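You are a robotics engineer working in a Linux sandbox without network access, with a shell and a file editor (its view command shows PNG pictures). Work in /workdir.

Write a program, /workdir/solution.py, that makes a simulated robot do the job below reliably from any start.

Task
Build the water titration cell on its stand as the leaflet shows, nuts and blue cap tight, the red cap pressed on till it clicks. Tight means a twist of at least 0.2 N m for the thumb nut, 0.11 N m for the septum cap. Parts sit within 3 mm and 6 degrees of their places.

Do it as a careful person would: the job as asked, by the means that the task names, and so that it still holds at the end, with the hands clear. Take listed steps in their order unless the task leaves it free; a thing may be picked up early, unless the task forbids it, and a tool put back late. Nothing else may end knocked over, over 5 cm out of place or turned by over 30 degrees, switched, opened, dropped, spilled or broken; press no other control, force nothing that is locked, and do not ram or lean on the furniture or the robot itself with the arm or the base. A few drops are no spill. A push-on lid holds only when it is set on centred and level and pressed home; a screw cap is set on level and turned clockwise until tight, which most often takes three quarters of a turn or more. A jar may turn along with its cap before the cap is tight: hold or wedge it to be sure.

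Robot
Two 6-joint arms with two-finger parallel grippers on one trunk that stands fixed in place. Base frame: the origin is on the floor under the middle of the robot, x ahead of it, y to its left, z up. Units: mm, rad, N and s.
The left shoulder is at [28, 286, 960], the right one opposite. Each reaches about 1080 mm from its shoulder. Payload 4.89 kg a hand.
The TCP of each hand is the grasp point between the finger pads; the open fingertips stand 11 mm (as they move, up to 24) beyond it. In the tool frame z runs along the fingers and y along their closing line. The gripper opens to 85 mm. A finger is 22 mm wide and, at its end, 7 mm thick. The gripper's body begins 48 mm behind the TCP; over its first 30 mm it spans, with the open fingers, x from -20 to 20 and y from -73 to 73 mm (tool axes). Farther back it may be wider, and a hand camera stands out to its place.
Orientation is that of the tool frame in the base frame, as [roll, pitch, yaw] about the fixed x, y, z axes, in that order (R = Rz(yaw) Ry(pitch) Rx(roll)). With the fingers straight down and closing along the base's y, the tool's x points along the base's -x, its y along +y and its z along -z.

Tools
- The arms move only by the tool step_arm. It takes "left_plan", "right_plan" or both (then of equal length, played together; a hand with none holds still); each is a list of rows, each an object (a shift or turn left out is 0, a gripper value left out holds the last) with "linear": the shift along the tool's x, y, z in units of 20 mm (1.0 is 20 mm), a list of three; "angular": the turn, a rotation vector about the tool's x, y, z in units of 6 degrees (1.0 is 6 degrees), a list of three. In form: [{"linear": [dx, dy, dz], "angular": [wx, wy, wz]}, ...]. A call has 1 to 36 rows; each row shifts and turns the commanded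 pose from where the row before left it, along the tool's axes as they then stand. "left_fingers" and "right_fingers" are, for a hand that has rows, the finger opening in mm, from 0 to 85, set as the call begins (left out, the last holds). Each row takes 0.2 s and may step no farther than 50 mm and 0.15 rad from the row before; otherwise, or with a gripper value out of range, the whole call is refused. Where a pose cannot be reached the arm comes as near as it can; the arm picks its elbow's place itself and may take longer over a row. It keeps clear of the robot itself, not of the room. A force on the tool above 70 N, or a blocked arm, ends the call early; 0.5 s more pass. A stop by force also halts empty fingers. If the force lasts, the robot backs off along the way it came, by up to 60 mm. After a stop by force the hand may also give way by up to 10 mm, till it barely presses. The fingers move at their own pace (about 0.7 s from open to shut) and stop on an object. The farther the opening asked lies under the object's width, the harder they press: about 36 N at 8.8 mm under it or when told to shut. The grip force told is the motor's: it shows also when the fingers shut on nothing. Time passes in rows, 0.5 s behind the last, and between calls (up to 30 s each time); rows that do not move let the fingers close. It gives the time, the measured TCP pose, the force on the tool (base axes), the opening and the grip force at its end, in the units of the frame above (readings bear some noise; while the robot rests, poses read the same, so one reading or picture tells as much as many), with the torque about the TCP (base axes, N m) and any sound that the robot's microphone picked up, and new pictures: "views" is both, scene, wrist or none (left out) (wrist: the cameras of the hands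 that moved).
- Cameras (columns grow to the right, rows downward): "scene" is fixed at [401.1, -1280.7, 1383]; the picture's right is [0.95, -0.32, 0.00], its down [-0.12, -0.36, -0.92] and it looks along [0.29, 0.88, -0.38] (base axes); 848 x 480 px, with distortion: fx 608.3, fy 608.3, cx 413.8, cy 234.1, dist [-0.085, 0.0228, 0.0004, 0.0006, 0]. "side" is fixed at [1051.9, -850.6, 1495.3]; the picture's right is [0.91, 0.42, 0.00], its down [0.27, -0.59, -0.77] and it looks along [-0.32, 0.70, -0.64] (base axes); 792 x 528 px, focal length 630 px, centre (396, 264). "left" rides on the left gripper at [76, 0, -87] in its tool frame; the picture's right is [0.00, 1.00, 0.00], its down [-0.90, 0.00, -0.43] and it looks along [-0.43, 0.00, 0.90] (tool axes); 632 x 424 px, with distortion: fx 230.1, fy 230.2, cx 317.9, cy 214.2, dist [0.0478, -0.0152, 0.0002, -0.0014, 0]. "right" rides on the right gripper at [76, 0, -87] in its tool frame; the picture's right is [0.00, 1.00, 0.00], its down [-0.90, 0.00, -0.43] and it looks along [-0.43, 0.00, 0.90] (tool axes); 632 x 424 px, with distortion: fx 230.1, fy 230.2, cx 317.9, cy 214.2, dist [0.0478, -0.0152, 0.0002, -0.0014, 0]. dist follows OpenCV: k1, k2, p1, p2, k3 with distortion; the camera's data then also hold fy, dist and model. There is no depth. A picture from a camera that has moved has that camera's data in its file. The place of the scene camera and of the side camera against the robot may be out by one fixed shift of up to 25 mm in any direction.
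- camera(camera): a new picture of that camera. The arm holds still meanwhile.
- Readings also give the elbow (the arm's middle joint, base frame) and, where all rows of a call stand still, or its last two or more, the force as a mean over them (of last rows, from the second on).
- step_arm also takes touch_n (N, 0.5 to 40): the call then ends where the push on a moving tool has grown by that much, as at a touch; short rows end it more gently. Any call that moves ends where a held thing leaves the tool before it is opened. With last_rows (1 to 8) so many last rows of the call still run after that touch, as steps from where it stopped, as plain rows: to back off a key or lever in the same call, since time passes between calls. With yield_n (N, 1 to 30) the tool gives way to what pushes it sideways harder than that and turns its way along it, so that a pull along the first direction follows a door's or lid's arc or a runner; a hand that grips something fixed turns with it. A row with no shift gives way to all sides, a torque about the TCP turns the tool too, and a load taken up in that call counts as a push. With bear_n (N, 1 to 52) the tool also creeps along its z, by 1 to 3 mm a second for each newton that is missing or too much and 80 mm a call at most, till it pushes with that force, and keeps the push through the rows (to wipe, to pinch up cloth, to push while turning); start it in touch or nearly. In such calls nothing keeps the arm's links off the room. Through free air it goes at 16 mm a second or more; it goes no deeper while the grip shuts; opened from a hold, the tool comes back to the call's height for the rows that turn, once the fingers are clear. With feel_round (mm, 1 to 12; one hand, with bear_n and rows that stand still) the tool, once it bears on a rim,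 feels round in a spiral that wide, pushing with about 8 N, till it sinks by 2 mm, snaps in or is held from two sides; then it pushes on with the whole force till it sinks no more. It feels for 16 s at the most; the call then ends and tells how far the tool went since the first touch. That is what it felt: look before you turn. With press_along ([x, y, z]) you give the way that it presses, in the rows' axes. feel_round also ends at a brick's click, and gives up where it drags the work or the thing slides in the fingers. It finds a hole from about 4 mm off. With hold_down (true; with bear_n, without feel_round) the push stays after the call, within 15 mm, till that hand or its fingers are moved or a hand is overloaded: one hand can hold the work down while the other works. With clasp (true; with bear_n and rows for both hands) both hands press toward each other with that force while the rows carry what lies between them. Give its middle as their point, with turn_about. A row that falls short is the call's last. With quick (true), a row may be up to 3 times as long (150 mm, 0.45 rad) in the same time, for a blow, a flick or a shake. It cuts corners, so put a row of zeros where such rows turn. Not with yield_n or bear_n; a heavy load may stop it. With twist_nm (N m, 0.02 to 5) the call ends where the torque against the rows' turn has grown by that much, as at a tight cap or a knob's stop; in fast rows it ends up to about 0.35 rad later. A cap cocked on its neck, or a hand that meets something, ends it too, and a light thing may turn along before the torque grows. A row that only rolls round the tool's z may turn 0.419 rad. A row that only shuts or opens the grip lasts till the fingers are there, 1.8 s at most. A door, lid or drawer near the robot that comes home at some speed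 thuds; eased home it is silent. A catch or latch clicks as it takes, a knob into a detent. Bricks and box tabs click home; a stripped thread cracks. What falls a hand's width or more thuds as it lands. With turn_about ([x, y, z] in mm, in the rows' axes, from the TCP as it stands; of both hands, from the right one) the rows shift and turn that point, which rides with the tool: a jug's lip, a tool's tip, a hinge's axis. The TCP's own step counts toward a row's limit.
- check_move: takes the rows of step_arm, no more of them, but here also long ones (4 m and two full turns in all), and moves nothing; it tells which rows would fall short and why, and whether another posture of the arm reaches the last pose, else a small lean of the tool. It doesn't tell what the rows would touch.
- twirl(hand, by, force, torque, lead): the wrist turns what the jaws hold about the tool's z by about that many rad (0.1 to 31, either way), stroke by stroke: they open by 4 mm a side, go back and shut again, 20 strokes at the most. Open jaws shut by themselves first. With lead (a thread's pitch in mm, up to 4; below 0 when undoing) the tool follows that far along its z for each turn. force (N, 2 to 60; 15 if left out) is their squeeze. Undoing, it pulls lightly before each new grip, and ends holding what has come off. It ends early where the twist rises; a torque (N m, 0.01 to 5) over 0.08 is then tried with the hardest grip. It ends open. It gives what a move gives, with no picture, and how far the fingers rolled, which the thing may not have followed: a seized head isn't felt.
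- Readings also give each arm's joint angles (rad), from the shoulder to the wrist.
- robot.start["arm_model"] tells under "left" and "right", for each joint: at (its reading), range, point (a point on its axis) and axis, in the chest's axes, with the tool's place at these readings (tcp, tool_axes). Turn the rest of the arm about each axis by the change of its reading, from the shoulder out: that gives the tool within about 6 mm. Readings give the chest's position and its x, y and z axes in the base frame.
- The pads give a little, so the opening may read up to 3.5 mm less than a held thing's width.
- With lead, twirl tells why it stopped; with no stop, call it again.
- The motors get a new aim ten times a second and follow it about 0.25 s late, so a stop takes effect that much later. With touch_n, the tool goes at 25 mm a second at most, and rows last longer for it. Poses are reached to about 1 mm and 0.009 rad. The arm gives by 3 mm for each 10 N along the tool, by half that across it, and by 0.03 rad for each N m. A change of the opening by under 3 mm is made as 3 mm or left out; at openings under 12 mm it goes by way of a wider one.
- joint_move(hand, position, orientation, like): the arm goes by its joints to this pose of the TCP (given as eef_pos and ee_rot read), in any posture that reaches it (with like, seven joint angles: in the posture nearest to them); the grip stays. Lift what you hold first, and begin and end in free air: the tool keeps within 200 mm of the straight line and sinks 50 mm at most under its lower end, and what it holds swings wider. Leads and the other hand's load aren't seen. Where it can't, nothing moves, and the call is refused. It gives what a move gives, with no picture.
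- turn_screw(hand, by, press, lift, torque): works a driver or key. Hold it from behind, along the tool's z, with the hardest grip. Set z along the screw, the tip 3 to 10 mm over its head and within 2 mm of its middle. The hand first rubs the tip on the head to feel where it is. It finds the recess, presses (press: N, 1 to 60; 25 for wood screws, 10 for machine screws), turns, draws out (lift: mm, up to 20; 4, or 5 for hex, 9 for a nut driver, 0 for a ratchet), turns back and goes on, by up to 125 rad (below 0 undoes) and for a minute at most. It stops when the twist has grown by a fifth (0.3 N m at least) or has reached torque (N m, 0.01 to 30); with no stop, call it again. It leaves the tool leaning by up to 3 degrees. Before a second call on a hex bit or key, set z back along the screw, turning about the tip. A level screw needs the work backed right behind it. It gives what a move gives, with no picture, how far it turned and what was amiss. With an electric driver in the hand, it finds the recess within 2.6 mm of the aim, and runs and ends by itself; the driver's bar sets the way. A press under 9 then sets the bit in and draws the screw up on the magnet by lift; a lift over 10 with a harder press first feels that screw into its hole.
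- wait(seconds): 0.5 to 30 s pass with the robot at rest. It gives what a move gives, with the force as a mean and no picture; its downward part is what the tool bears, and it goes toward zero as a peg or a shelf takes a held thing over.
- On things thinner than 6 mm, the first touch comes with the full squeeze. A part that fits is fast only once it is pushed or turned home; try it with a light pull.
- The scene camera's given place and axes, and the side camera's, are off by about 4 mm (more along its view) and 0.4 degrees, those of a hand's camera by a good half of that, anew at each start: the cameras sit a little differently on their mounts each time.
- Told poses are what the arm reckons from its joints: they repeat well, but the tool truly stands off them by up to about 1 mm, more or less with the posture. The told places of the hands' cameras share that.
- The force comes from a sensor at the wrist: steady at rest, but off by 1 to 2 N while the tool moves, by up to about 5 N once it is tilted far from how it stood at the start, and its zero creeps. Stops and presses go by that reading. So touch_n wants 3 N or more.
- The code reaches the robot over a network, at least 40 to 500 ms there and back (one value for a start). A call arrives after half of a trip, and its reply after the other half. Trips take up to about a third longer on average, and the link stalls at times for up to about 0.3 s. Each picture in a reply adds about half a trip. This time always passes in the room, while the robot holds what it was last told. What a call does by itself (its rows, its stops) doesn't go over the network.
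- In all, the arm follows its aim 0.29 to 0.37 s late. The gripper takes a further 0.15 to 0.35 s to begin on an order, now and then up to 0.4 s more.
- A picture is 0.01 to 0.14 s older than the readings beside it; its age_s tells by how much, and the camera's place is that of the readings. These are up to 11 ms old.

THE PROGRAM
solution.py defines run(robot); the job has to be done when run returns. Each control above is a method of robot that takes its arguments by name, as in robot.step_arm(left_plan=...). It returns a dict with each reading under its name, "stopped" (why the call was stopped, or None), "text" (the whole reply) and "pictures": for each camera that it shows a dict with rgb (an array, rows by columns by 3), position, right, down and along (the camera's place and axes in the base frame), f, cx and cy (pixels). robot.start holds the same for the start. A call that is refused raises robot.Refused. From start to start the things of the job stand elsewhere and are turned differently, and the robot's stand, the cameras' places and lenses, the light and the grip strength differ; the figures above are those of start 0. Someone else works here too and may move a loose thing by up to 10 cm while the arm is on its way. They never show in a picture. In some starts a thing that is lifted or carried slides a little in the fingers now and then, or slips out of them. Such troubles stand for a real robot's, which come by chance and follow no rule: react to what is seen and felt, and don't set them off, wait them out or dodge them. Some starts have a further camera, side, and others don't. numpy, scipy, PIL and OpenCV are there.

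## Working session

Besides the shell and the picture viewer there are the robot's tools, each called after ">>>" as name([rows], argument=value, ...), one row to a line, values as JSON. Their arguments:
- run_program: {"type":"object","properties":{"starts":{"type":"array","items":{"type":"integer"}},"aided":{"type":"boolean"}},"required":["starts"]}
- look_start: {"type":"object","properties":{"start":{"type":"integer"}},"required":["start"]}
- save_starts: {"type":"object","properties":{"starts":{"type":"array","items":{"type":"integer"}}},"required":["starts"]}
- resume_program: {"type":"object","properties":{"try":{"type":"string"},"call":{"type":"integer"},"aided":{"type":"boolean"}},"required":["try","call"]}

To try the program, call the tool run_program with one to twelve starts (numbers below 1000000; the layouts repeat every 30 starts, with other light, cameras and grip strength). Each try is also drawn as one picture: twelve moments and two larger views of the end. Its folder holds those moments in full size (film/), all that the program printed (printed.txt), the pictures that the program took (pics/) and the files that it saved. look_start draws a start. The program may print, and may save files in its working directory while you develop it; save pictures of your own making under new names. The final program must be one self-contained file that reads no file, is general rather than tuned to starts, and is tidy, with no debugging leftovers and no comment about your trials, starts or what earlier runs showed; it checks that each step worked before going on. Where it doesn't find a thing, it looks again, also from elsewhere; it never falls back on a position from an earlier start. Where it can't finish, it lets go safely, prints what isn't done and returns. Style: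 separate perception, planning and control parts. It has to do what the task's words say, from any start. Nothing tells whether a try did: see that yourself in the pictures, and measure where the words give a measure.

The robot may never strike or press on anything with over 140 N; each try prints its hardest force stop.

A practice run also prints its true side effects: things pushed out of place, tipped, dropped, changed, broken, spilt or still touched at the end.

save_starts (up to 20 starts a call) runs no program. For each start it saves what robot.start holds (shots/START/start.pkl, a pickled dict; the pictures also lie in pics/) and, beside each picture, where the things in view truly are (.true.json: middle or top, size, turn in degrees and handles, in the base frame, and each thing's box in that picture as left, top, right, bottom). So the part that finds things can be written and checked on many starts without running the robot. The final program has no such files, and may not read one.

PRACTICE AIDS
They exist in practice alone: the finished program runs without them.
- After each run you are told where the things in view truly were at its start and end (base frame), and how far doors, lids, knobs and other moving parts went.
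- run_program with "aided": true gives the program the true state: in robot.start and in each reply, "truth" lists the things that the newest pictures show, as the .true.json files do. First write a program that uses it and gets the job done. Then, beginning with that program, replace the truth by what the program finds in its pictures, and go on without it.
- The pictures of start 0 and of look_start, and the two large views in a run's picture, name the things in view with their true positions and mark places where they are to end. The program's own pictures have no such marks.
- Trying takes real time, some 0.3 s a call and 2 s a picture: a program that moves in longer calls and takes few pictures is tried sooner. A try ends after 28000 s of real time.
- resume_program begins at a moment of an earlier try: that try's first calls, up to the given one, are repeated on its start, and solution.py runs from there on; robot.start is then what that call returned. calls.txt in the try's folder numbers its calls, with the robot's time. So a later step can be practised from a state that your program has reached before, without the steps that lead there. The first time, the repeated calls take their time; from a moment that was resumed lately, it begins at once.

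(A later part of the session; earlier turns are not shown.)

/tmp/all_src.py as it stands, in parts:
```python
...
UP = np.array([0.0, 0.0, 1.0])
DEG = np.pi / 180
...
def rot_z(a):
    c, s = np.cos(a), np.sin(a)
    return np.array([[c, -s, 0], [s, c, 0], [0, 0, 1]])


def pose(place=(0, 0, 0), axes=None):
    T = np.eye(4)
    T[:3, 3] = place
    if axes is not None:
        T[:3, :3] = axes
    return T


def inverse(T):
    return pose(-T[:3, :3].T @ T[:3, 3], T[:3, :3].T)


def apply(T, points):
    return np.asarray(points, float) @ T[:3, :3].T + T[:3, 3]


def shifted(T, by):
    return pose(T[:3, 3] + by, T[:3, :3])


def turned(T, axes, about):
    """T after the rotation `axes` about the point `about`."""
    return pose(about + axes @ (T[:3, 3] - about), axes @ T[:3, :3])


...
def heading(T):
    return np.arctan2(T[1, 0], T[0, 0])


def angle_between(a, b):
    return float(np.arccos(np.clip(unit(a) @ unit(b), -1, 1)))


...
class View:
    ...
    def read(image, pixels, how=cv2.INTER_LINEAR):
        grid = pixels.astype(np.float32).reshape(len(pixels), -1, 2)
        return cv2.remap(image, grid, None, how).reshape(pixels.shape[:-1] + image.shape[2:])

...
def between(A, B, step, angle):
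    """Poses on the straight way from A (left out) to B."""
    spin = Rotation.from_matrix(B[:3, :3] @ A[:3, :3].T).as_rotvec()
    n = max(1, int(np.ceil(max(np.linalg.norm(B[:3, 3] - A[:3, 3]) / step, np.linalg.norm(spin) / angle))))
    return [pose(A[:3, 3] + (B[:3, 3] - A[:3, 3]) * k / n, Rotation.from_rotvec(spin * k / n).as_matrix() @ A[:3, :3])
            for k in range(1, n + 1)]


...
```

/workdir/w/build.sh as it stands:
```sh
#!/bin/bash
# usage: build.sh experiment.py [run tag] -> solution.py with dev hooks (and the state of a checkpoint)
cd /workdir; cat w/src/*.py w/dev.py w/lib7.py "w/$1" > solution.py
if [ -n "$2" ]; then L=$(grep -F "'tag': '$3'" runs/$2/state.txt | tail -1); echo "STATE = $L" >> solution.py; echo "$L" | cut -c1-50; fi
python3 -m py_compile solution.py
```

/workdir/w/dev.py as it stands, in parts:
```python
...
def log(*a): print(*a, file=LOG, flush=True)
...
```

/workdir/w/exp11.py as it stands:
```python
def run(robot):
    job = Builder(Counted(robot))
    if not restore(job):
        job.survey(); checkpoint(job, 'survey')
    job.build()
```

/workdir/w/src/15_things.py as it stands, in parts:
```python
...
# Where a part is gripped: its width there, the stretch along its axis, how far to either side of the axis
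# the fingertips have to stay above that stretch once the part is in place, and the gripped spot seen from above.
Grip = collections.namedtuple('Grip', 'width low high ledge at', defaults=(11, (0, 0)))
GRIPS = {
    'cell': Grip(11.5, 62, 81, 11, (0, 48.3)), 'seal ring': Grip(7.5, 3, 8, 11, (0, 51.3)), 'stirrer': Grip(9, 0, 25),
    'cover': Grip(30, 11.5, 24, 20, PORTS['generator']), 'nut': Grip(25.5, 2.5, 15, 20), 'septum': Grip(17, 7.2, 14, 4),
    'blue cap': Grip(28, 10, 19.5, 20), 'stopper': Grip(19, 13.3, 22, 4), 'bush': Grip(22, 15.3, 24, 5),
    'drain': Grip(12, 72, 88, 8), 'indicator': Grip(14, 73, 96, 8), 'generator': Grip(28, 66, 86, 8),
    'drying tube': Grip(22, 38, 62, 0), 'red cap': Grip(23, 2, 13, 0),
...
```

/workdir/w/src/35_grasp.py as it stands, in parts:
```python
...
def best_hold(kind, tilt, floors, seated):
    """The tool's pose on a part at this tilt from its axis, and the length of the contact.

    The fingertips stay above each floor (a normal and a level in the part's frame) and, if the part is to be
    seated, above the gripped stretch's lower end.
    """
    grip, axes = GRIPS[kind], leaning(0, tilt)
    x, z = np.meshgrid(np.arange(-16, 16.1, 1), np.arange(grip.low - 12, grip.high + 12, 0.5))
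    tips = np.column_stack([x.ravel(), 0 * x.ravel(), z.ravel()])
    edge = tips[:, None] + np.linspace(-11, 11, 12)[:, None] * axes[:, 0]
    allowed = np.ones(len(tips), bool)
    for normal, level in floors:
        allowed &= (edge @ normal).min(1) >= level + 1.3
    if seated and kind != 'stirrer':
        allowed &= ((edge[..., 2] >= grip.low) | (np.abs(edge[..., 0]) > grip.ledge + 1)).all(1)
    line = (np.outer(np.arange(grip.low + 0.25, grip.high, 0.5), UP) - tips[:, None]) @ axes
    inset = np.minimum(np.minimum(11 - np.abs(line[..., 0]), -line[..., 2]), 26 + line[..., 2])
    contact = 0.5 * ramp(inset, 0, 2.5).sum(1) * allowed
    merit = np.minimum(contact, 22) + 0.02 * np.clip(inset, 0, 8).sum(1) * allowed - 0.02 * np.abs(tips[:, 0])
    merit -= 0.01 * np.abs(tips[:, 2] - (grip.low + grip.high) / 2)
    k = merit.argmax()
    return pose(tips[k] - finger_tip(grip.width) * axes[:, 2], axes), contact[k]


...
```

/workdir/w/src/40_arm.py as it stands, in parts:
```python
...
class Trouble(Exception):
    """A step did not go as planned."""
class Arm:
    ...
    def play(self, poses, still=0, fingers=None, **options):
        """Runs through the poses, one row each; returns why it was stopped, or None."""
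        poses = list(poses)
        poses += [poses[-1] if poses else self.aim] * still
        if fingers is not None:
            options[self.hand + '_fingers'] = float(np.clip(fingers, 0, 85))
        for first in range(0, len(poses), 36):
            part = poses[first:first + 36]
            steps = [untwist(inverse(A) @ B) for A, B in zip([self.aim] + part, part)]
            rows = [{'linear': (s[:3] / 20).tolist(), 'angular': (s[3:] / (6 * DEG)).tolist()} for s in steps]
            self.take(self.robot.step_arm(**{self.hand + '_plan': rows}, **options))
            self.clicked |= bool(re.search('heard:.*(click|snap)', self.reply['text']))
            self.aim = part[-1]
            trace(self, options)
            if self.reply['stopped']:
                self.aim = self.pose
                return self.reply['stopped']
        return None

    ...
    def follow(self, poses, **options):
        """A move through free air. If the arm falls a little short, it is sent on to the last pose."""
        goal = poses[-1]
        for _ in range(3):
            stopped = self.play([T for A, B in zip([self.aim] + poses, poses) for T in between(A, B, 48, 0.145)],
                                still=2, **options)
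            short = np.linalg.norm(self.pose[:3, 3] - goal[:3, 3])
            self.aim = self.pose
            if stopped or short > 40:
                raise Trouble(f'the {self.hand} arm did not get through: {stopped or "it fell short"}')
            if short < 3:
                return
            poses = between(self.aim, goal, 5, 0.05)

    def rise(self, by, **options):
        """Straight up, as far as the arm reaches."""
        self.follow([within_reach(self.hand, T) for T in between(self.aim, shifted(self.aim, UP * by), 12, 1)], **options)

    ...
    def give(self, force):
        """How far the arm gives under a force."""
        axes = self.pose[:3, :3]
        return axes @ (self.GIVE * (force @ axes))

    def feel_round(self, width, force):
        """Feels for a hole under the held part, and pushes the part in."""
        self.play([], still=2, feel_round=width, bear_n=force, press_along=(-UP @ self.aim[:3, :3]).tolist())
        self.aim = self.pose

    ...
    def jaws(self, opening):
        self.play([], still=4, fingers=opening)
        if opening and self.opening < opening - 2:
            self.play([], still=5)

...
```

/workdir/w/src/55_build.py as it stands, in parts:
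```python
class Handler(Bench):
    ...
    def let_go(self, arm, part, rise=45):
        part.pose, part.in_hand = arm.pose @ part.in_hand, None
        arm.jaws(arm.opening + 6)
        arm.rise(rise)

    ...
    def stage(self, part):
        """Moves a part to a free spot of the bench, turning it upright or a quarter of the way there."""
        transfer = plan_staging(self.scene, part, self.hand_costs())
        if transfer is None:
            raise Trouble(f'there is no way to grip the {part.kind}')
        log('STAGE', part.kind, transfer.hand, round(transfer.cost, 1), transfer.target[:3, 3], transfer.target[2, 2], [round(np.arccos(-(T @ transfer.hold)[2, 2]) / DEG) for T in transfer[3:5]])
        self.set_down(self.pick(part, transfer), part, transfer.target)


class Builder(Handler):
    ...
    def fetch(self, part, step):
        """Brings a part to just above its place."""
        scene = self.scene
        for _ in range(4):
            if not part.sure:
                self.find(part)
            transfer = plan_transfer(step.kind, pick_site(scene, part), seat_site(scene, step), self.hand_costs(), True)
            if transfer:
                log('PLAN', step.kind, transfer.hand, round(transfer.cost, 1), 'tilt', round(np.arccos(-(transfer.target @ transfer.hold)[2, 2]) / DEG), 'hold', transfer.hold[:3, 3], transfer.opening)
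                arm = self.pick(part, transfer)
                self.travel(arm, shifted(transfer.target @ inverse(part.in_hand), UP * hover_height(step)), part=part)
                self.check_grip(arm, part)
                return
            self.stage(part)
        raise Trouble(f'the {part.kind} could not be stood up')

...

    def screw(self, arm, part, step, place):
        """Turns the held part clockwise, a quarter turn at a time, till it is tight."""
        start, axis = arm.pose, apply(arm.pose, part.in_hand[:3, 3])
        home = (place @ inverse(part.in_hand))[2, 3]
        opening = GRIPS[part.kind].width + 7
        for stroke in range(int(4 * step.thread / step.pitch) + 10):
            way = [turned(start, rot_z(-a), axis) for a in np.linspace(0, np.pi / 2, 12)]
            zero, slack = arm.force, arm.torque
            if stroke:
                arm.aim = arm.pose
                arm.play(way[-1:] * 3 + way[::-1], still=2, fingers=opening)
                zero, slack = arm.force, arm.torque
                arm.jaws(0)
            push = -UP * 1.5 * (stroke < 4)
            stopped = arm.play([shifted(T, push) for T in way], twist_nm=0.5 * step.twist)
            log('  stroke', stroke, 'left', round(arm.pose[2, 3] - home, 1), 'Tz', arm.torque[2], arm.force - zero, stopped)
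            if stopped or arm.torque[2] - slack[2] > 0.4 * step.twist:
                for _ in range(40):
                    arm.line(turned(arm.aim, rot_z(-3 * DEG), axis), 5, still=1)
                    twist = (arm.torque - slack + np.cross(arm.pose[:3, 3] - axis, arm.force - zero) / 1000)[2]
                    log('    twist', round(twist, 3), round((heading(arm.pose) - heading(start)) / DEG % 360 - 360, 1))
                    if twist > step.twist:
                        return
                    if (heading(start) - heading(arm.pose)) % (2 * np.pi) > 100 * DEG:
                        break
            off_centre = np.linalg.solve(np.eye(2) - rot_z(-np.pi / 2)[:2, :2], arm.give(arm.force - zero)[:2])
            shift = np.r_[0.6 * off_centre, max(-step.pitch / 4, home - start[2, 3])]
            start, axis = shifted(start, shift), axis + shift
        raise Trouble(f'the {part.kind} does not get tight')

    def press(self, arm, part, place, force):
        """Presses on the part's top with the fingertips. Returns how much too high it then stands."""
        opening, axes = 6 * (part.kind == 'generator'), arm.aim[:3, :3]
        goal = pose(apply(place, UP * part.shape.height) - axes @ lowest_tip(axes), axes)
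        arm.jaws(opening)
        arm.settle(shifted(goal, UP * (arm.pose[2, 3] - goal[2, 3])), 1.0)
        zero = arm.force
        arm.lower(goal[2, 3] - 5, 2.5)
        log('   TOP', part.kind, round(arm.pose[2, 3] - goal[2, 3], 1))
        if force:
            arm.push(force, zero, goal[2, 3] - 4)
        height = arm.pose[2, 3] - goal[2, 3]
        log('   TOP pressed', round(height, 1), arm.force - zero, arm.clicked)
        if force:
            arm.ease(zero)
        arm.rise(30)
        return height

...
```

```bash
cd /workdir && for r in 018_start0 018_start2 018_start13 017_start2; do echo $r; sed -n '/done1/,/done2/p' runs/$r/log.txt | cut -c1-200; done
```

```text
018_start0
== checkpoint done1 call 55 cpu 18
PLAN stirrer right 4.0 tilt 0 hold [-21.5   0.   12.5] 19
   #56 135s l [ 398.4  538.1 1100.8] off [-1.6 -1.9  0.8] F [-0.5  0.1 -0.2] T [-0.03 -0.02  0.01] w 49.9 0.0   
   #57 141s r [ 814.5 -246.9  810.9] off [ 0.2  0.5 -0.1] F [-0.2 -0.5 -0.4] T [ 0.07 -0.09  0.  ] w 18.8 0.1 {'fingers': 19.0}  
   shot 15
   seen stirrer [-1.04  0.53 -0.01] 0.63
   #59 142s r [ 813.6 -246.5  810.9] off [-0.   0.1  0. ] F [-0.6 -1.1 -0.5] T [ 0.18 -0.1   0.01] w 19.1 0.1 {'touch_n': 6}  
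   #60 144s r [ 814.6 -247.1  811.1] off [ 0.1 -0.7 -0.1] F [-0.8 -0.1 -0.3] T [ 0.03 -0.11  0.  ] w 19.1 0.1 {'touch_n': 6}  
   #61 147s r [ 814.6 -247.   770.7] off [ 0.1 -0.6  0.6] F [-0.9  0.4  0.6] T [-0.05 -0.14  0.01] w 19.1 0.1 {'touch_n': 4}  
   #62 148s r [ 813.9 -246.   769.9] off [-0.5 -0.3  0.5] F [-0.3 -0.4 -0.1] T [ 0.07 -0.04  0.  ] w 19.1 0.0 {'touch_n': 6}  
   #63 150s r [ 814.1 -246.4  765.2] off [-0.3 -0.7  5.7] F [-0.2 -0.8  0.3] T [ 0.14 -0.03  0.01] w 19.1 0.1 {'touch_n': 3} stopped in row 5 (right hand): touch 
   #64 151s r [ 814.1 -246.4  765.3] off [ 0.   0.  -0.5] F [-0.2 -0.9 -0.2] T [ 0.14 -0.02  0.01] w 19.1 0.1   
   #65 153s r [ 814.1 -246.3  766.4] off [0.  0.1 0.6] F [-0.4 -0.5  0.6] T [ 0.05 -0.03 -0.01] w 9.3 35.8 {'fingers': 0.0}  
   #66 155s r [ 814.  -246.5  781. ] off [-0.1 -0.1  0.2] F [-0.8 -0.5 -0.8] T [ 0.08 -0.11 -0.01] w 9.3 35.9   
   #67 158s r [871.4 -79.3 887.4] off [ 0.5  0.7 -0.5] F [-0.4 -0.6 -0.1] T [ 0.15 -0.08 -0.01] w 9.3 35.7   
== checkpoint hover2 call 67 cpu 18
   shot 16
   mark [-0.9  -0.03] -0.25 0.49
   mark [-1.18 -0.81] -0.25 0.56
   #69 162s r [871.1 -78.9 830.5] off [-0.3  0.4 -0.9] F [-0.5  0.8  0.4] T [-0.11 -0.07  0.01] w 9.3 35.6 {'touch_n': 4}  
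   #70 163s r [871.5 -79.3 831.8] off [-0.6 -0.1 -1. ] F [-0.5  0.7  0.2] T [-0.09 -0.07  0.  ] w 9.3 35.8 {'touch_n': 6}  
   #71 165s r [872.6 -78.7 832.8] off [ 0.2  0.1 -0.1] F [-0.8 -0.5 -0.5] T [ 0.07 -0.11  0.  ] w 9.3 35.7 {'touch_n': 6}  
   #72 166s r [872.7 -78.8 826.7] off [ 0.3  0.  -1.3] F [-0.6 -0.4  0.7] T [ 0.07 -0.08  0.01] w 9.3 35.3 {'touch_n': 4}  
   LEFT stirrer -1.2 of 0
   #73 168s r [872.7 -78.8 826.7] off [ 0.3  0.  -1.3] F [-0.7 -0.4  0.6] T [ 0.05 -0.12  0.01] w 15.1 0.1 {'fingers': 15.3}  
   #74 171s r [872.3 -78.6 897.6] off [-0.1  0.2 -0.4] F [-0.6  0.2 -0.3] T [-0.05 -0.07  0.  ] w 15.1 0.1   
   #75 173s r [872.3 -78.6 897.6] off [0. 0. 0.] F [-0.4  0.4 -0.3] T [-0.04 -0.05 -0.01] w 50.5 0.1 {'fingers': 50.0}  
   shot 17
== checkpoint done2 call 76 cpu 19
018_start2
== checkpoint done1 call 53 cpu 17
PLAN stirrer left 3.1 tilt 0 hold [21.5  0.  12.5] 19
   #54 116s l [613.5  86.  810.7] off [ 0.8  0.8 -0.3] F [ 0.2 -0.6  0.2] T [0.07 0.02 0.04] w 19.1 0.0 {'fingers': 19.0}  
   shot 15
   seen stirrer [-0.75 -0.11  0.  ] 0.62
   #56 119s l [613.9  86.  770.2] off [ 0.4  0.  -0. ] F [-0.6  0.   0.1] T [ 0.   -0.09  0.04] w 19.1 0.2 {'touch_n': 4}  
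   #57 120s l [613.   85.4 770.1] off [-0.1  0.2  0.1] F [-0.8  0.   0. ] T [ 0.   -0.11  0.02] w 19.1 0.1 {'touch_n': 6}  
   #58 122s l [613.2  85.4 764.1] off [0.1 0.2 4.2] F [-0.7  0.2  1. ] T [-0.01 -0.09  0.02] w 19.1 0.1 {'touch_n': 3} stopped in row 7 (left hand): touch 
   #59 123s l [613.3  85.4 764.1] off [ 0.1  0.  -0.6] F [-0.4 -0.2  0.6] T [ 0.03 -0.06  0.02] w 19.1 0.0   
   #60 126s l [613.2  85.4 765.2] off [0.  0.  0.5] F [-0.5 -0.3  1.2] T [ 0.08 -0.02  0.02] w 9.4 44.0 {'fingers': 0.0}  
   #61 127s l [612.9  85.  779.8] off [-0.3 -0.4  0.1] F [-0.2 -0.2 -0.3] T [ 0.07 -0.03  0.  ] w 9.4 44.0   
   #62 132s l [819.3 -31.4 886.8] off [-0.3 -0.7  0.1] F [-0.5  0.   0.4] T [-0.04 -0.07  0.02] w 9.4 43.8   
== checkpoint hover2 call 62 cpu 17
   shot 16
   mark [-1.07 -0.14] -0.19 0.6
   mark [-1.58  0.37] -0.19 0.62
   #64 133s l [821.2 -30.7 887.2] off [0.5 0.3 0.4] F [-0.7 -0.7  0. ] T [ 0.08 -0.1   0.02] w 9.4 44.0 {'touch_n': 6}  
   #65 134s l [819.9 -32.4 887.2] off [0.5 0.2 0.6] F [-0.2 -0.1  0.1] T [ 0.01 -0.02  0.03] w 9.4 44.2 {'touch_n': 6}  
   #66 138s l [819.5 -32.4 830.5] off [0.1 0.2 0.4] F [-0.8 -0.5  0.3] T [ 0.07 -0.12  0.02] w 9.4 43.9 {'touch_n': 4}  
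   #67 139s l [819.5 -32.4 827.1] off [0.1 0.2 0.8] F [-0.6 -0.8  0.2] T [ 0.1  -0.1   0.03] w 9.4 43.8 {'touch_n': 4}  
   LEFT stirrer 0.4 of 0
   #68 141s l [819.5 -32.4 827.1] off [0.1 0.2 0.8] F [-0.4 -0.7  0.3] T [ 0.05 -0.03  0.03] w 15.2 0.0 {'fingers': 15.4}  
   #69 143s l [819.5 -32.2 896.6] off [0.1 0.4 0.3] F [-0.5 -0.4 -0.3] T [ 0.05 -0.03  0.  ] w 15.2 0.1   
   #70 145s l [819.5 -32.2 896.6] off [0. 0. 0.] F [-0.3 -0.4 -0.5] T [ 0.09 -0.05 -0.01] w 50.3 0.0 {'fingers': 50.0}  
   shot 17
== checkpoint done2 call 71 cpu 17
018_start13
== checkpoint done1 call 60 cpu 16
PLAN stirrer left 3.6 tilt 0 hold [-21.5   0.   12.5] 19
   #61 120s l [691.7  44.5 810.9] off [ 0.1  0.3 -0.1] F [ 0.3 -0.2  0. ] T [0.08 0.04 0.01] w 18.9 0.0 {'fingers': 19.0}  
   shot 15
   seen stirrer [ 0.54  0.47 -0.02] 0.64
   #63 122s l [691.8  44.5 811. ] off [0.1 0.6 0.1] F [0.3 0.2 0.1] T [-0.03  0.03  0.01] w 18.9 0.1 {'touch_n': 6}  
   #64 124s l [692.3  44.2 769. ] off [ 0.6  0.3 -0.9] F [-0.4 -0.3  0.4] T [ 0.03 -0.03  0.03] w 18.9 0.1 {'touch_n': 4}  
   #65 125s l [691.2  44.6 770.3] off [ 0.2  0.2 -0.6] F [0.1 0.  0.6] T [0.   0.02 0.01] w 18.9 0.2 {'touch_n': 6}  
   #66 127s l [691.4  44.7 765.8] off [0.4 0.3 5.3] F [0.5 0.2 0.4] T [-0.02  0.08  0.03] w 18.9 0.1 {'touch_n': 3} stopped in row 5 (left hand): touch 
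   #67 128s l [691.4  44.6 765.9] off [ 0.  -0.1 -0.5] F [ 0.6  0.2 -0.1] T [-0.03  0.09  0.04] w 18.9 0.0   
   #68 130s l [691.3  44.5 766.9] off [-0.1 -0.2  0.5] F [0.3 0.1 0.1] T [0.01 0.03 0.02] w 9.5 34.9 {'fingers': 0.0}  
   #69 131s l [691.8  44.7 781.1] off [ 0.4  0.  -0.3] F [ 0.2  0.2 -0.5] T [-0.02  0.04 -0.01] w 9.5 34.6   
   #70 134s l [820.1  69.8 889.6] off [-0.7 -0.5  1.2] F [0.2 0.3 0.1] T [-0.05  0.    0.01] w 9.2 34.9   
== checkpoint hover2 call 70 cpu 17
   shot 16
   mark [0.76 0.85] -0.46 0.6
   mark [0.74 1.15] -0.46 0.63
   #72 135s l [820.9  69.3 889.2] off [-0.6 -0.3 -0.4] F [-0.3  0.5  0.2] T [-0.08 -0.06  0.  ] w 9.2 35.0 {'touch_n': 6}  
   #73 137s l [821.8  70.8 889.2] off [-0.5 -0.6 -0.5] F [0.  0.2 0. ] T [-0.03  0.01  0.01] w 9.2 34.7 {'touch_n': 6}  
   #74 140s l [822.4  71.5 832.7] off [ 0.1  0.1 -0.2] F [ 0.5 -0.2  0.5] T [0.02 0.08 0.01] w 9.2 35.2 {'touch_n': 4}  
   #75 141s l [821.9  70.5 833.1] off [ 0.3 -0.4  0.5] F [ 0.3  0.1 -0.1] T [-0.01  0.05  0.03] w 9.2 34.7 {'touch_n': 6}  
   #76 142s l [821.7  72.1 831.9] off [ 0.2  0.7 -0. ] F [0.2 0.2 0.1] T [-0.03  0.03  0.02] w 9.2 34.9 {'touch_n': 6}  
   #77 143s l [821.7  71.9 829. ] off [0.2 0.5 0.6] F [0.  0.1 0.2] T [0.01 0.02 0.01] w 9.2 35.1 {'touch_n': 4}  
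   LEFT stirrer 0.6 of 0
   #78 145s l [821.7  72.  829. ] off [0.2 0.6 0.6] F [ 0.1 -0.1  0.4] T [0.03 0.02 0.01] w 15.1 0.0 {'fingers': 15.2}  
   #79 147s l [821.5  71.2 898.6] off [ 0.  -0.2  0.2] F [-0.  -0.1 -0.1] T [0.01 0.03 0.01] w 15.1 0.1   
   #80 149s l [821.5  71.2 898.7] off [0.  0.  0.1] F [ 0.1 -0.2 -0.3] T [0.04 0.01 0.02] w 50.3 0.1 {'fingers': 50.0}  
   shot 17
== checkpoint done2 call 81 cpu 17
017_start2
== checkpoint done1 call 52 cpu 14
PLAN stirrer left 3.0 tilt 90 hold [21.5  0.  12.5] 19
   #53 108s l [614.6  84.6 810.2] off [-0.5 -0.3 -0.8] F [-0.4 -0.7  0.7] T [ 0.08 -0.05  0.04] w 19.1 0.0 {'fingers': 19.0}  
   shot 15
   seen stirrer [2.33 1.36 0.06] 0.64
   #55 110s l [613.   84.5 810.4] off [ 0.1 -0.6  0.2] F [ 0.  -0.3  0.5] T [0.03 0.   0.03] w 19.1 0.0   
   #56 112s l [612.8  85.1 770.1] off [-0.1  0.   0.3] F [-0.2 -0.7  0.8] T [ 0.08 -0.04  0.03] w 19.1 0.1 {'touch_n': 4}  
   #57 115s l [612.8  84.7 764. ] off [-0.1 -0.4  4.2] F [-0.3 -0.3  0.7] T [ 0.04 -0.01  0.01] w 19.1 0.0 {'touch_n': 3} stopped in row 8 (left hand): the force on the tool changed by as much as was 
   #58 116s l [612.9  84.7 764. ] off [ 0.1  0.  -0.6] F [-0.1 -0.5  0.2] T [0.06 0.   0.01] w 19.1 0.1   
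   #59 118s l [613.   84.7 765. ] off [0.2 0.  0.4] F [-0.2 -0.2  0.7] T [ 0.01 -0.04  0.01] w 9.4 43.9 {'fingers': 0.0}  
   #60 119s l [613.   85.  779.4] off [ 0.2  0.3 -0.2] F [-0.3 -0.1 -0.2] T [ 0.   -0.03  0.  ] w 9.4 43.8   
   #61 124s l [819.6 -29.5 887.2] off [-0.1  1.   0.7] F [-0.5 -0.3  0.6] T [ 0.02 -0.06  0.03] w 9.4 44.2   
== checkpoint hover2 call 61 cpu 15
   shot 16
   mark [-1.05 -0.3 ] -0.25 0.58
   mark [-1.47 -0.16] -0.25 0.64
   #63 125s l [819.4 -32.4 887.1] off [-0.  -0.4 -0.1] F [-0.3 -0.1  0.1] T [ 0.01 -0.03  0.  ] w 9.4 43.7   
   #64 128s l [819.9 -31.9 830.6] off [0.5 0.1 0. ] F [ 0.1 -0.2  0.6] T [0.03 0.02 0.02] w 9.4 44.1 {'touch_n': 4}  
   #65 130s l [819.1 -32.5 830.7] off [ 0.2 -0.4  0.2] F [-0.5  0.   1.1] T [ 0.   -0.07  0.02] w 9.4 44.0   
   #66 131s l [819.2 -32.1 830.5] off [-0.  -0.5  0.2] F [-0.4 -0.3  0.3] T [ 0.03 -0.05  0.01] w 9.4 43.8   
   #67 132s l [819.4 -31.9 826.5] off [ 0.2 -0.3  0.2] F [-0.3 -0.2  0.4] T [ 0.03 -0.05  0.02] w 9.4 43.5 {'touch_n': 4}  
   LEFT stirrer 0.0 of 0
   #68 134s l [819.4 -31.9 826.4] off [ 0.2 -0.3  0.1] F [-0.4 -0.3  0.3] T [ 0.04 -0.08  0.03] w 15.2 0.0 {'fingers': 15.4}  
   #69 136s l [819.5 -31.7 896.7] off [ 0.3 -0.1  0.4] F [-0.5 -0.8 -0.1] T [ 0.12 -0.08  0.  ] w 15.2 0.2   
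   #70 138s l [819.5 -31.8 896.7] off [ 0.3 -0.2  0.4] F [-0.3 -0.6 -0.1] T [ 0.08 -0.03  0.01] w 50.3 0.1 {'fingers': 50.0}  
   shot 17
== checkpoint done2 call 71 cpu 15
== checkpoint done10 call 399 cpu 19
PLAN indicator right 1.6 tilt 0 hold [ 0.    0.   97.51] 24
   #400 987s r [ 904.6 -347.1  889.2] off [-0.5 -0.7 -2.3] F [ 0.7  0.7 -0.5] T [-0.12  0.1   0.  ] w 23.8 0.0 {'fingers': 24.0}  
   shot 42
   seen indicator [ 0.53  1.02 -0.01] 0.51
   #402 989s r [ 905.4 -345.7  889.4] off [0.1 0.4 0.2] F [ 0.9  0.1 -0.5] T [-0.03  0.12  0.  ] w 23.8 0.1   
   #403 992s r [ 905.4 -345.7  841.3] off [ 0.1  0.4 -0. ] F [ 0.8  0.3 -0.5] T [-0.08  0.11  0.01] w 23.8 0.1 {'touch_n': 4}  
   #404 993s r [ 905.4 -345.6  841.3] off [ 0.1  0.5 -0. ] F [ 0.8  0.4 -0.6] T [-0.08  0.13  0.02] w 14.0 44.0 {'fingers': 0.0}  
   #405 996s r [ 905.8 -346.4  886.2] off [ 0.5 -0.3 -0.1] F [ 0.4  0.4 -1.4] T [-0.08  0.05  0.  ] w 14.0 43.5   
   #406 999s r [ 839.   -50.8 1005.6] off [-1.2 -0.1 -0.7] F [ 0.6  0.  -1.1] T [-0.03  0.07  0.01] w 14.0 43.6   
== checkpoint hover11 call 406 cpu 20
   shot 43
   in hand [array([ 0.7,  0.4, -0. ]), array([2.7, 0.7, 2.1])] [array([ 0.2, -0.2,  0. ]), array([ 0.4, -2.3,  0. ])] [0.36 0.38]
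   mark [0.5  0.95] -0.37 0.71
   mark [-0.59  1.27] -0.37 0.49
   #408 1000s r [ 840.4  -49.2 1005.8] off [0.3 0.2 0.2] F [-0.1 -0.2 -1.2] T [ 0.01 -0.02  0.01] w 14.0 44.1   
   #409 1002s r [840.2 -49.4 986. ] off [ 0.1 -0.   0.9] F [-0.2  0.3 -0.6] T [-0.07 -0.03  0.01] w 14.0 44.2 {'touch_n': 4}  
   #410 1003s r [840.2 -49.4 984.8] off [ 0.2 -0.   0.4] F [-0.2 -0.3 -0.4] T [ 0.02 -0.03  0.01] w 14.0 43.9   
   #411 1004s r [840.5 -49.3 985.1] off [0.6 0.1 0.2] F [ 0.7 -0.1 -0.3] T [-0.05 -0.03  0.01] w 14.0 44.1   
   #412 1010s r [840.1 -49.8 924.8] off [ 0.2 -0.4 17.9] F [ 1.1  0.5 -1.5] T [-0.1   0.03  0.02] w 14.0 43.8 {'touch_n': 4} stopped in row 27 (right hand): the force on the tool changed by as much as
   LEFT indicator 13.5 of 70
   #413 1013s r [840.1 -49.8 923.1] off [ 0.   0.  -1.7] F [0.8 0.5 7.2] T [-0.12  0.08  0.01] w 14.0 43.7 {'bear_n': 8, 'press_along': [-0.01, 0.0, 1.0]}  
   LEFT after push 11.8
   #414 1015s r [840.1 -49.8 923.1] off [0.1 0.1 2.2] F [ 0.8  0.5 -0.4] T [-0.13  0.08  0.02] w 20.3 0.1 {'fingers': 20.0}  
   #415 1016s r [839.7 -49.8 962.9] off [-0.3  0.1 -3. ] F [ 0.   0.2 -1. ] T [-0.06  0.    0.01] w 20.3 0.1   
   #416 1018s r [839.7 -49.7 963.1] off [-0.3  0.2 -2.8] F [ 0.3  0.4 -1.1] T [-0.09  0.03  0.  ] w 50.3 0.0 {'fingers': 50.0}  
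   shot 44
== checkpoint done11 call 417 cpu 20
PLAN generator right 4.1 tilt 8 hold [-4.3   0.   90.51] 38
   #418 1022s r [ 705.8 -243.5  873.5] off [ 0.7 -0.9 -2. ] F [ 0.4  0.6 -0.8] T [-0.11  0.06  0.  ] w 38.2 0.1 {'fingers': 38.0}  
   shot 45
   seen generator [ 0.35  0.72 -0.05] 0.72
   #420 1023s r [ 704.2 -242.1  873.7] off [-0.5 -0.2  0.2] F [ 0.5  0.  -0.6] T [-0.04  0.06  0.02] w 38.2 0.0   
   #421 1026s r [ 704.6 -241.8  829.5] off [-0.1  0.1 -0.8] F [ 0.1 -0.2 -0.3] T [-0.02  0.02  0.02] w 38.2 0.0 {'touch_n': 4}  
   #422 1027s r [ 704.3 -242.1  830.3] off [-0.6 -0.1 -1. ] F [ 0.2  0.6 -0.7] T [-0.13  0.02  0.  ] w 38.2 0.1   
   #423 1029s r [ 704.4 -242.1  830.3] off [-0.5 -0.1 -1. ] F [ 0.2  0.4 -0.7] T [-0.11  0.06  0.01] w 27.3 44.1 {'fingers': 0.0}  
   #424 1030s r [ 704.1 -242.   845.3] off [-0.8 -0.  -1. ] F [ 0.8  0.1 -1.4] T [-0.08  0.08  0.  ] w 27.3 43.7   
   #425 1034s r [835.5  -7.  987.9] off [-0.6  0.7 -1.4] F [ 0.3  0.3 -1.4] T [-0.09  0.05  0.  ] w 27.3 43.9   
== checkpoint hover12 call 425 cpu 20
   shot 46
   in hand [array([ 0.6, -0.3,  0. ]), array([-8.9,  0.5, -3.5])] [array([-0.1, -0.5,  0. ]), array([ 0.8,  9.3, -0.1])] [0.46 0.53]
   mark [0.24 0.2 ] -0.39 0.56
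   #427 1036s r [836.2  -7.8 987.4] off [ 0.  -0.4 -0.5] F [ 0.1  0.6 -1. ] T [-0.11  0.01  0.01] w 27.3 43.7   
   #428 1037s r [836.   -8.  968.2] off [-0.2 -0.6 -0.6] F [ 0.8  0.  -1.2] T [-0.05  0.09  0.01] w 27.3 43.6 {'touch_n': 4}  
   #429 1038s r [836.9  -7.1 969.2] off [ 0.5 -0.3  0.2] F [ 0.   0.3 -1.1] T [-0.09 -0.01  0.01] w 27.3 44.0   
   #430 1040s r [836.   -7.1 967.4] off [ 0.3 -0.  -0.7] F [ 0.6  0.4 -1.5] T [-0.09  0.07  0.  ] w 27.3 43.9   
   #431 1045s r [835.9  -6.5 917.3] off [ 0.2  0.6 19.2] F [ 0.1  1.2 -2.4] T [-0.05  0.16 -0.01] w 27.3 44.3 {'touch_n': 4} stopped in row 22 (right hand): the force on the tool changed by as much as
   LEFT generator 15.0 of 62
   #432 1047s r [835.7  -6.5 905. ] off [ -0.2   0.  -12.3] F [-2.5  2.2  4. ] T [-0.21  0.14 -0.01] w 27.3 43.4 {'bear_n': 8, 'press_along': [0.13, -0.0, 0.99]}  
   LEFT after push 2.7
   #433 1049s r [835.8  -6.5 905.1] off [-0.3  0.3  1.3] F [ 0.2  0.6 -0.5] T [-0.11  0.04  0.02] w 33.1 0.2 {'fingers': 33.3}  
   #434 1051s r [836.4  -7.3 945.3] off [ 0.3 -0.5 -3.5] F [ 0.6  0.1 -1.6] T [-0.06  0.09  0.  ] w 33.1 0.0   
   #435 1053s r [836.4  -7.3 945.3] off [ 0.3 -0.5 -3.5] F [ 0.5 -0.  -1.6] T [-0.06  0.06  0.  ] w 49.9 0.0 {'fingers': 50.0}  
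   shot 47
== checkpoint done12 call 436 cpu 20
PLAN drying tube right 2.7 tilt 8 hold [-3.36  0.   62.4 ] 32
   #437 1056s r [ 729.1 -338.1  852.1] off [-0.  -0.5 -4.6] F [ 0.8 -0.5 -1.1] T [0.02 0.09 0.03] w 32.0 0.1 {'fingers': 32.0}  
   shot 48
   seen drying tube [-0.83  0.43  0.12] 0.71
   #439 1058s r [ 729.8 -337.2  852.2] off [-0.1  0.   0.1] F [ 0.7 -0.2 -0.9] T [-0.03  0.09  0.03] w 32.0 0.1   
   #440 1060s r [ 730.  -337.1  802.5] off [0.1 0.1 0.2] F [ 0.8  0.2 -1.2] T [-0.07  0.11  0.03] w 32.0 0.0 {'touch_n': 4}  
   #441 1062s r [ 730.  -337.1  802.6] off [0.1 0.1 0.3] F [ 0.8  0.  -0.8] T [-0.07  0.09  0.03] w 21.4 44.5 {'fingers': 0.0}  
   #442 1064s r [ 729.7 -337.2  817.6] off [-0.2  0.   0.3] F [ 0.3 -0.  -1.4] T [-0.02  0.06  0.02] w 21.4 43.9   
   #443 1068s r [837.2 -11.  985.7] off [ 0.3 -0.3  0.1] F [ 0.1 -0.5 -1.1] T [ 0.03 -0.02  0.02] w 21.4 43.8   
== checkpoint hover13 call 443 cpu 21
   shot 49
   in hand [array([-0.1,  0.6,  0. ]), array([9.3, 0.5, 3.4])] [array([ 1.,  0., -0.]), array([  0.8, -13.5,   0.1])] [0.66 0.62]
   mark [0.62 0.89] -0.15 0.74
   mark [1.05 0.61] -0.15 0.69
   #445 1070s r [835.2  -9.3 985.8] off [-0.4  0.6  0.1] F [ 0.1 -0.1 -1.5] T [-0.03 -0.01  0.02] w 21.4 43.7   
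   #446 1071s r [835.6  -9.4 964.6] off [-0.   0.5  0.1] F [ 0.5 -0.5 -0.9] T [0.04 0.06 0.03] w 21.4 43.6 {'touch_n': 4}  
   #447 1074s r [836.  -10.  945.3] off [ 0.4 -0.1  4.8] F [ 0.6 -0.4  0.3] T [0.05 0.06 0.03] w 21.4 43.6 {'touch_n': 4} stopped in row 10 (right hand): the force on the tool changed by as much as wa
   LEFT drying tube 0.7 of 16
   #448 1076s r [836.   -9.8 945.3] off [0.  0.2 0. ] F [ 0.1 -0.9  7. ] T [0.1  0.1  0.05] w 21.4 44.5 {'bear_n': 8, 'press_along': [0.15, 0.02, 0.99]}  
   LEFT after push 0.7
   #449 1079s r [836.   -9.8 945.2] off [ 0.  -0.1  2. ] F [ 0.6 -0.5 -0.2] T [0.03 0.07 0.05] w 27.3 0.1 {'fingers': 27.4}  
   #450 1080s r [836.2  -9.6 985.5] off [ 0.2  0.1 -2.7] F [ 0.7  0.1 -1.6] T [-0.06  0.07  0.  ] w 27.3 0.1   
   #451 1082s r [836.1  -9.5 985.7] off [ 0.1  0.2 -2.5] F [ 0.6 -0.1 -1.6] T [-0.03  0.05  0.01] w 50.3 0.0 {'fingers': 50.0}  
   shot 50
== checkpoint done13 call 452 cpu 21
PLAN red cap right 3.1 tilt 8 hold [ 1.65  0.   26.86] 33
   #453 1086s r [ 660.9 -205.5  809.3] off [-0.2 -0.7 -2.6] F [ 0.5 -0.5 -0.7] T [0.05 0.07 0.03] w 33.1 0.0 {'fingers': 33.0}  
   shot 51
   seen red cap [-0.07  0.47  0.01] 0.8
   #455 1087s r [ 661.  -204.1  809.6] off [-0.1  0.2  0.3] F [ 0.2 -0.6 -1. ] T [0.05 0.02 0.04] w 33.1 0.2   
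   #456 1090s r [ 661.  -204.4  766.4] off [-0.1 -0.1 -0.2] F [ 0.4 -0.9 -0.5] T [0.09 0.06 0.05] w 33.1 0.1 {'touch_n': 4}  
   #457 1092s r [ 661.  -204.4  766.4] off [-0.1 -0.1 -0.2] F [ 0.3 -0.9 -0.4] T [0.08 0.05 0.06] w 22.6 43.9 {'fingers': 0.0}  
   #458 1094s r [ 661.1 -204.2  781.6] off [0.  0.1 0. ] F [ 0.4 -0.3 -1.2] T [-0.01  0.04  0.02] w 22.6 43.6   
   #459 1097s r [ 841.6  -10.2 1004.5] off [-0.1 -0.5  1.1] F [ 0.7 -0.8 -1.8] T [0.08 0.07 0.03] w 22.6 43.9   
== checkpoint hover14 call 459 cpu 21
   shot 52
   in hand [array([-0.3,  0.1,  0. ]), array([ 2.5,  0. , -3.8])] [array([0., 0., 0.]), array([-0.,  3.,  0.])] [0.63 0.71]
   mark [0.33 1.04] -0.02 0.76
   mark [-0.7   0.73] -0.02 0.57
   #461 1098s r [ 841.9   -8.6 1003.5] off [-0.6  0.3 -1. ] F [ 0.5 -0.4 -1.2] T [0.02 0.04 0.03] w 22.6 43.8   
   #462 1100s r [ 842.9   -9.4 1005.2] off [-0.2 -0.3 -0.3] F [ 0.4 -0.3 -1.1] T [0.01 0.04 0.03] w 22.6 43.4   
   #463 1101s r [842.6  -8.7 982.7] off [-0.5  0.4  0. ] F [ 0.7 -0.3 -0.9] T [0.01 0.1  0.04] w 22.6 43.9 {'touch_n': 4}  
   #464 1103s r [842.5  -8.8 972.6] off [-0.6  0.3  5.9] F [ 0.3 -0.5  0.4] T [0.01 0.11 0.03] w 22.6 44.1 {'touch_n': 4} stopped in row 7 (right hand): the force on the tool changed by as much as was
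   LEFT red cap 2.2 of 8
   #465 1106s r [843.7  -8.6 953.8] off [  1.2   0.2 -18.8] F [-1.5 -1.6 22.3] T [-0.12  0.11  0.03] w 22.2 43.5 {'bear_n': 45, 'press_along': [0.14, -0.01, 0.99]}  ['heard: snap']
   LEFT after push -16.6
   #466 1109s r [844.4  -8.4 953.6] off [ 0.5 -0.   6.5] F [ 0.  -0.4 -0.5] T [0.01 0.02 0.04] w 28.5 0.1 {'fingers': 28.2}  
   #467 1110s r [843.3  -8.8 979.4] off [ -0.6  -0.4 -12.7] F [ 0.7 -0.1 -1.5] T [-0.02  0.08  0.03] w 28.5 0.0   
   #468 1112s r [843.3  -8.8 979.5] off [ -0.6  -0.4 -12.6] F [ 0.5 -0.2 -1.4] T [0.02 0.03 0.02] w 50.3 0.0 {'fingers': 50.0}  
   shot 53
== checkpoint done14 call 469 cpu 21
```

View /workdir/runs/018_start0/film.png

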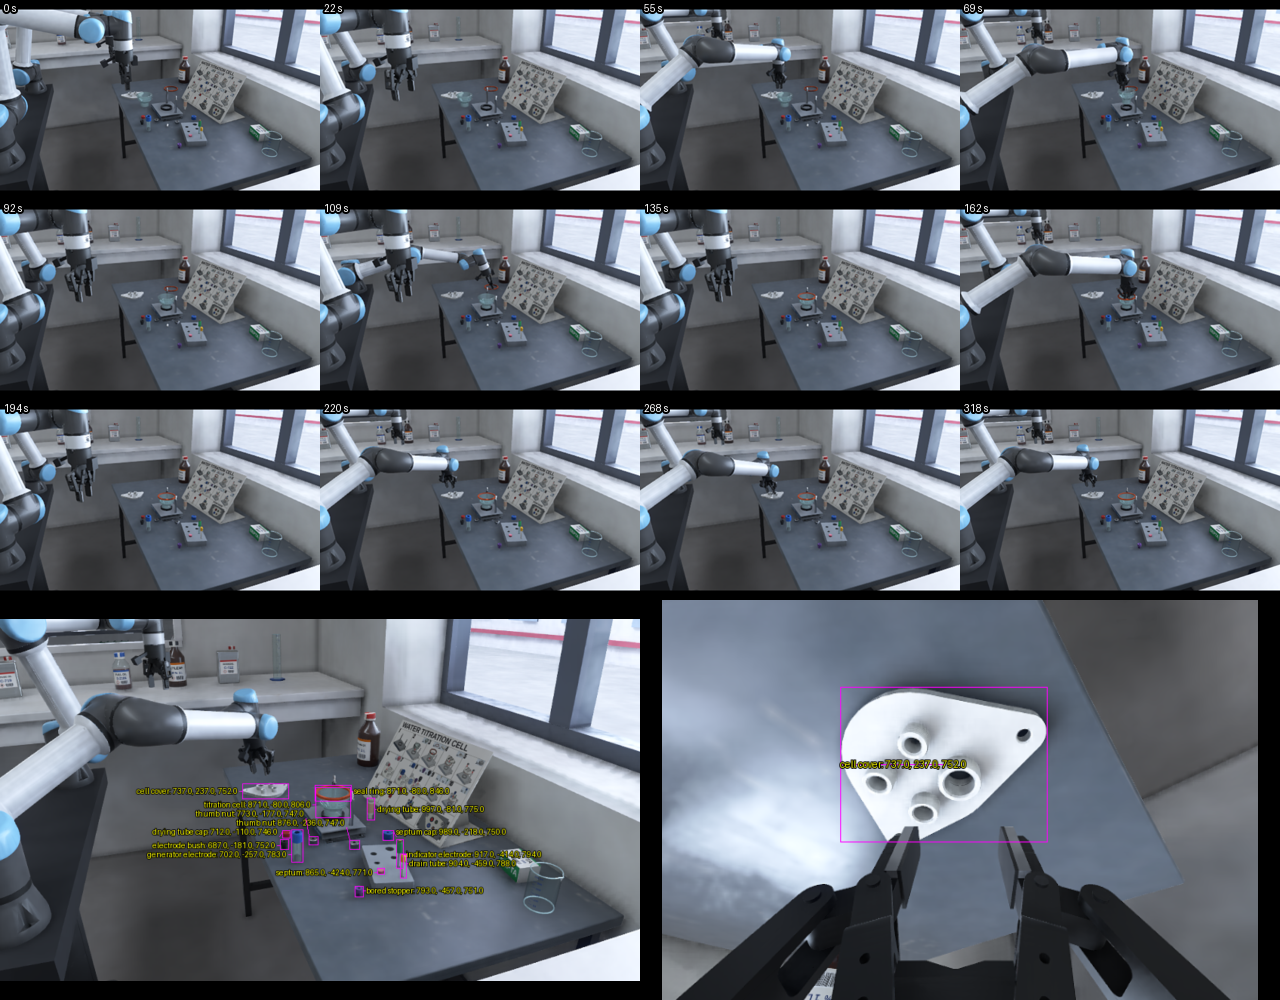

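```bash
cd /workdir/w && python3 show.py 018_start0:16,17 018_start2:16,17 018_start13:16,17 017_start2:16,17 -r 90 -s 2 -c 4 -z 70 -k stirrer -g 1.3
```

```text
(no output)
```

View /workdir/w/a.png

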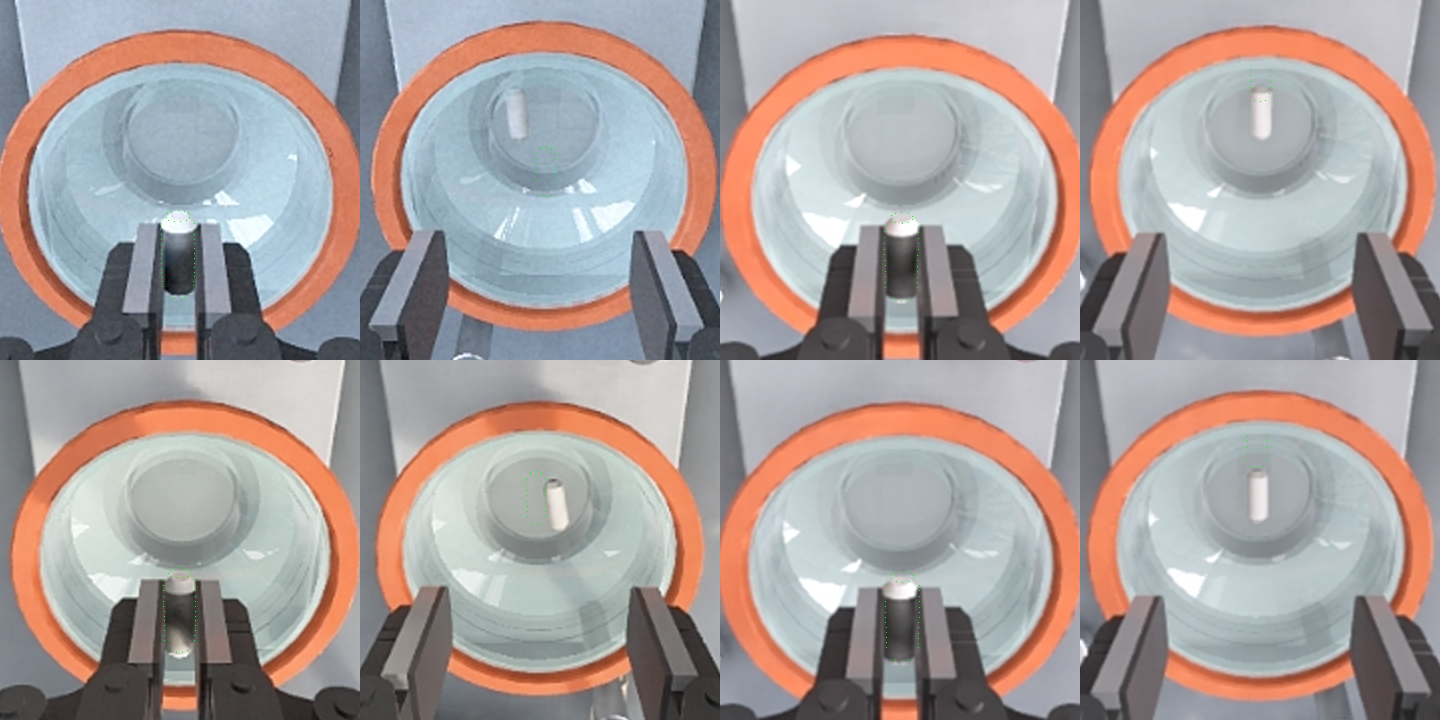

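```bash
cd /workdir/w && python3 - <<'E'
import re
p='src/55_build.py'; s=open(p).read()
a=s.index('    def screw(self'); b=s.index('    def press(self')
s=s[:a]+'''    def screw(self, arm, part, step, place):
        """Turns the held part clockwise, a quarter turn at a time, till it is tight. Ends with the jaws open.

        Once the part resists, the strokes go in small steps. Its twist is the torque that goes when the jaws open.
        """
        start, axis = arm.pose, apply(arm.pose, part.in_hand[:3, 3])
        home = (place @ inverse(part.in_hand))[2, 3]
        width, gently = GRIPS[part.kind].width, False

        def way(count):
            return [turned(start, rot_z(-a), axis) for a in np.linspace(0, np.pi / 2, count)]

        for stroke in range(int(4 * step.thread / step.pitch) + 12):
            slack = arm.torque_about(axis)
            if gently:
                arm.jaws(0)
                for T in way(31)[1:]:
                    arm.play([T], still=1)
                    if arm.torque_about(axis) - slack > step.twist:
                        break
            else:
                rows = [shifted(T, -UP * 1.5 * (stroke < 4)) for T in way(12)]
                stopped = arm.play(rows[:1] * 4 + rows, fingers=0, twist_nm=0.5 * step.twist)
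            if abs(arm.opening - width) > 3.5:
                raise Trouble(f'the {part.kind} is not in the jaws')
            force, twist = arm.force, arm.torque_about(axis)
            arm.jaws(width + 7)
            force, twist = force - arm.force, twist - arm.torque_about(axis)
            log('  stroke', stroke, gently, 'left', round(arm.pose[2, 3] - home, 1), 'twist', round(twist, 2), force, bool(stopped))
            if gently and twist > 0.85 * step.twist:
                return
            gently = twist > 0.3 * step.twist or bool(stopped) and not gently
            shift = np.r_[0.5 * arm.give(force)[:2], max(-step.pitch / 4, home - start[2, 3])]
            start, axis, arm.aim = shifted(start, shift), axis + shift, arm.pose
            done = (heading(start) - heading(arm.pose) + 0.5) % (2 * np.pi) - 0.5
            arm.play(way(12)[:max(1, int(done / (np.pi / 22)))][::-1], still=2)
        raise Trouble(f'the {part.kind} does not get tight')

'''+s[b:]
s=s.replace("round(np.arccos(-(transfer.target @ transfer.hold)[2, 2]) / DEG)","round(angle_between(-(transfer.target @ transfer.hold)[:3, 2], UP) / DEG)")
s=s.replace("[round(np.arccos(-(T @ transfer.hold)[2, 2]) / DEG) for T in transfer[3:5]]","[round(angle_between(-(T @ transfer.hold)[:3, 2], UP) / DEG) for T in transfer[3:5]]")
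s=s.replace("        arm.jaws(arm.opening + 6)\n        arm.rise(rise)","        arm.jaws(GRIPS[part.kind].width + 6)\n        arm.rise(rise)")
open(p,'w').write(s)
p='src/40_arm.py'; s=open(p).read()
s=s.replace("""        poses = list(poses)
        poses += [poses[-1] if poses else self.aim] * still
""","""        poses = [T for A, B in zip([self.aim] + poses, poses) for T in between(A, B, 48, 0.145)]
        poses += [poses[-1] if poses else self.aim] * still
""")
s=s.replace("""            stopped = self.play([T for A, B in zip([self.aim] + poses, poses) for T in between(A, B, 48, 0.145)],
                                still=2, **options)
""","""            stopped = self.play(poses, still=2, **options)
""")
s=s.replace('"""Runs through the poses, one row each; returns','"""Runs through the poses, one row each if they are close enough; returns')
s=s.replace("""    def feel_round(""","""    def torque_about(self, point):
        \"\"\"The torque on the tool about the upright through a point.\"\"\"
        return self.torque[2] + np.cross(self.pose[:3, 3] - point, self.force)[2] / 1000

    def feel_round(""")
open(p,'w').write(s)
p='src/15_things.py'; s=open(p).read()
s=s.replace("""# the fingertips have to stay above that stretch once the part is in place, and the gripped spot seen from above.
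Grip = collections.namedtuple('Grip', 'width low high ledge at', defaults=(11, (0, 0)))""","""# the fingertips have to stay above that stretch once the part is in place, the gripped spot seen from above,
# and how far the middle of the fingertips may be from that spot.
Grip = collections.namedtuple('Grip', 'width low high ledge at aside', defaults=(11, (0, 0), 16))""")
s=s.replace("PORTS['generator']), 'nut'","PORTS['generator'], 2), 'nut'")
open(p,'w').write(s)
p='src/35_grasp.py'; s=open(p).read()
s=s.replace("np.arange(-16, 16.1, 1)","np.arange(-grip.aside, grip.aside + 0.1, 1)")
open(p,'w').write(s)
E
./build.sh exp11.py
```

```text
(no output)
```

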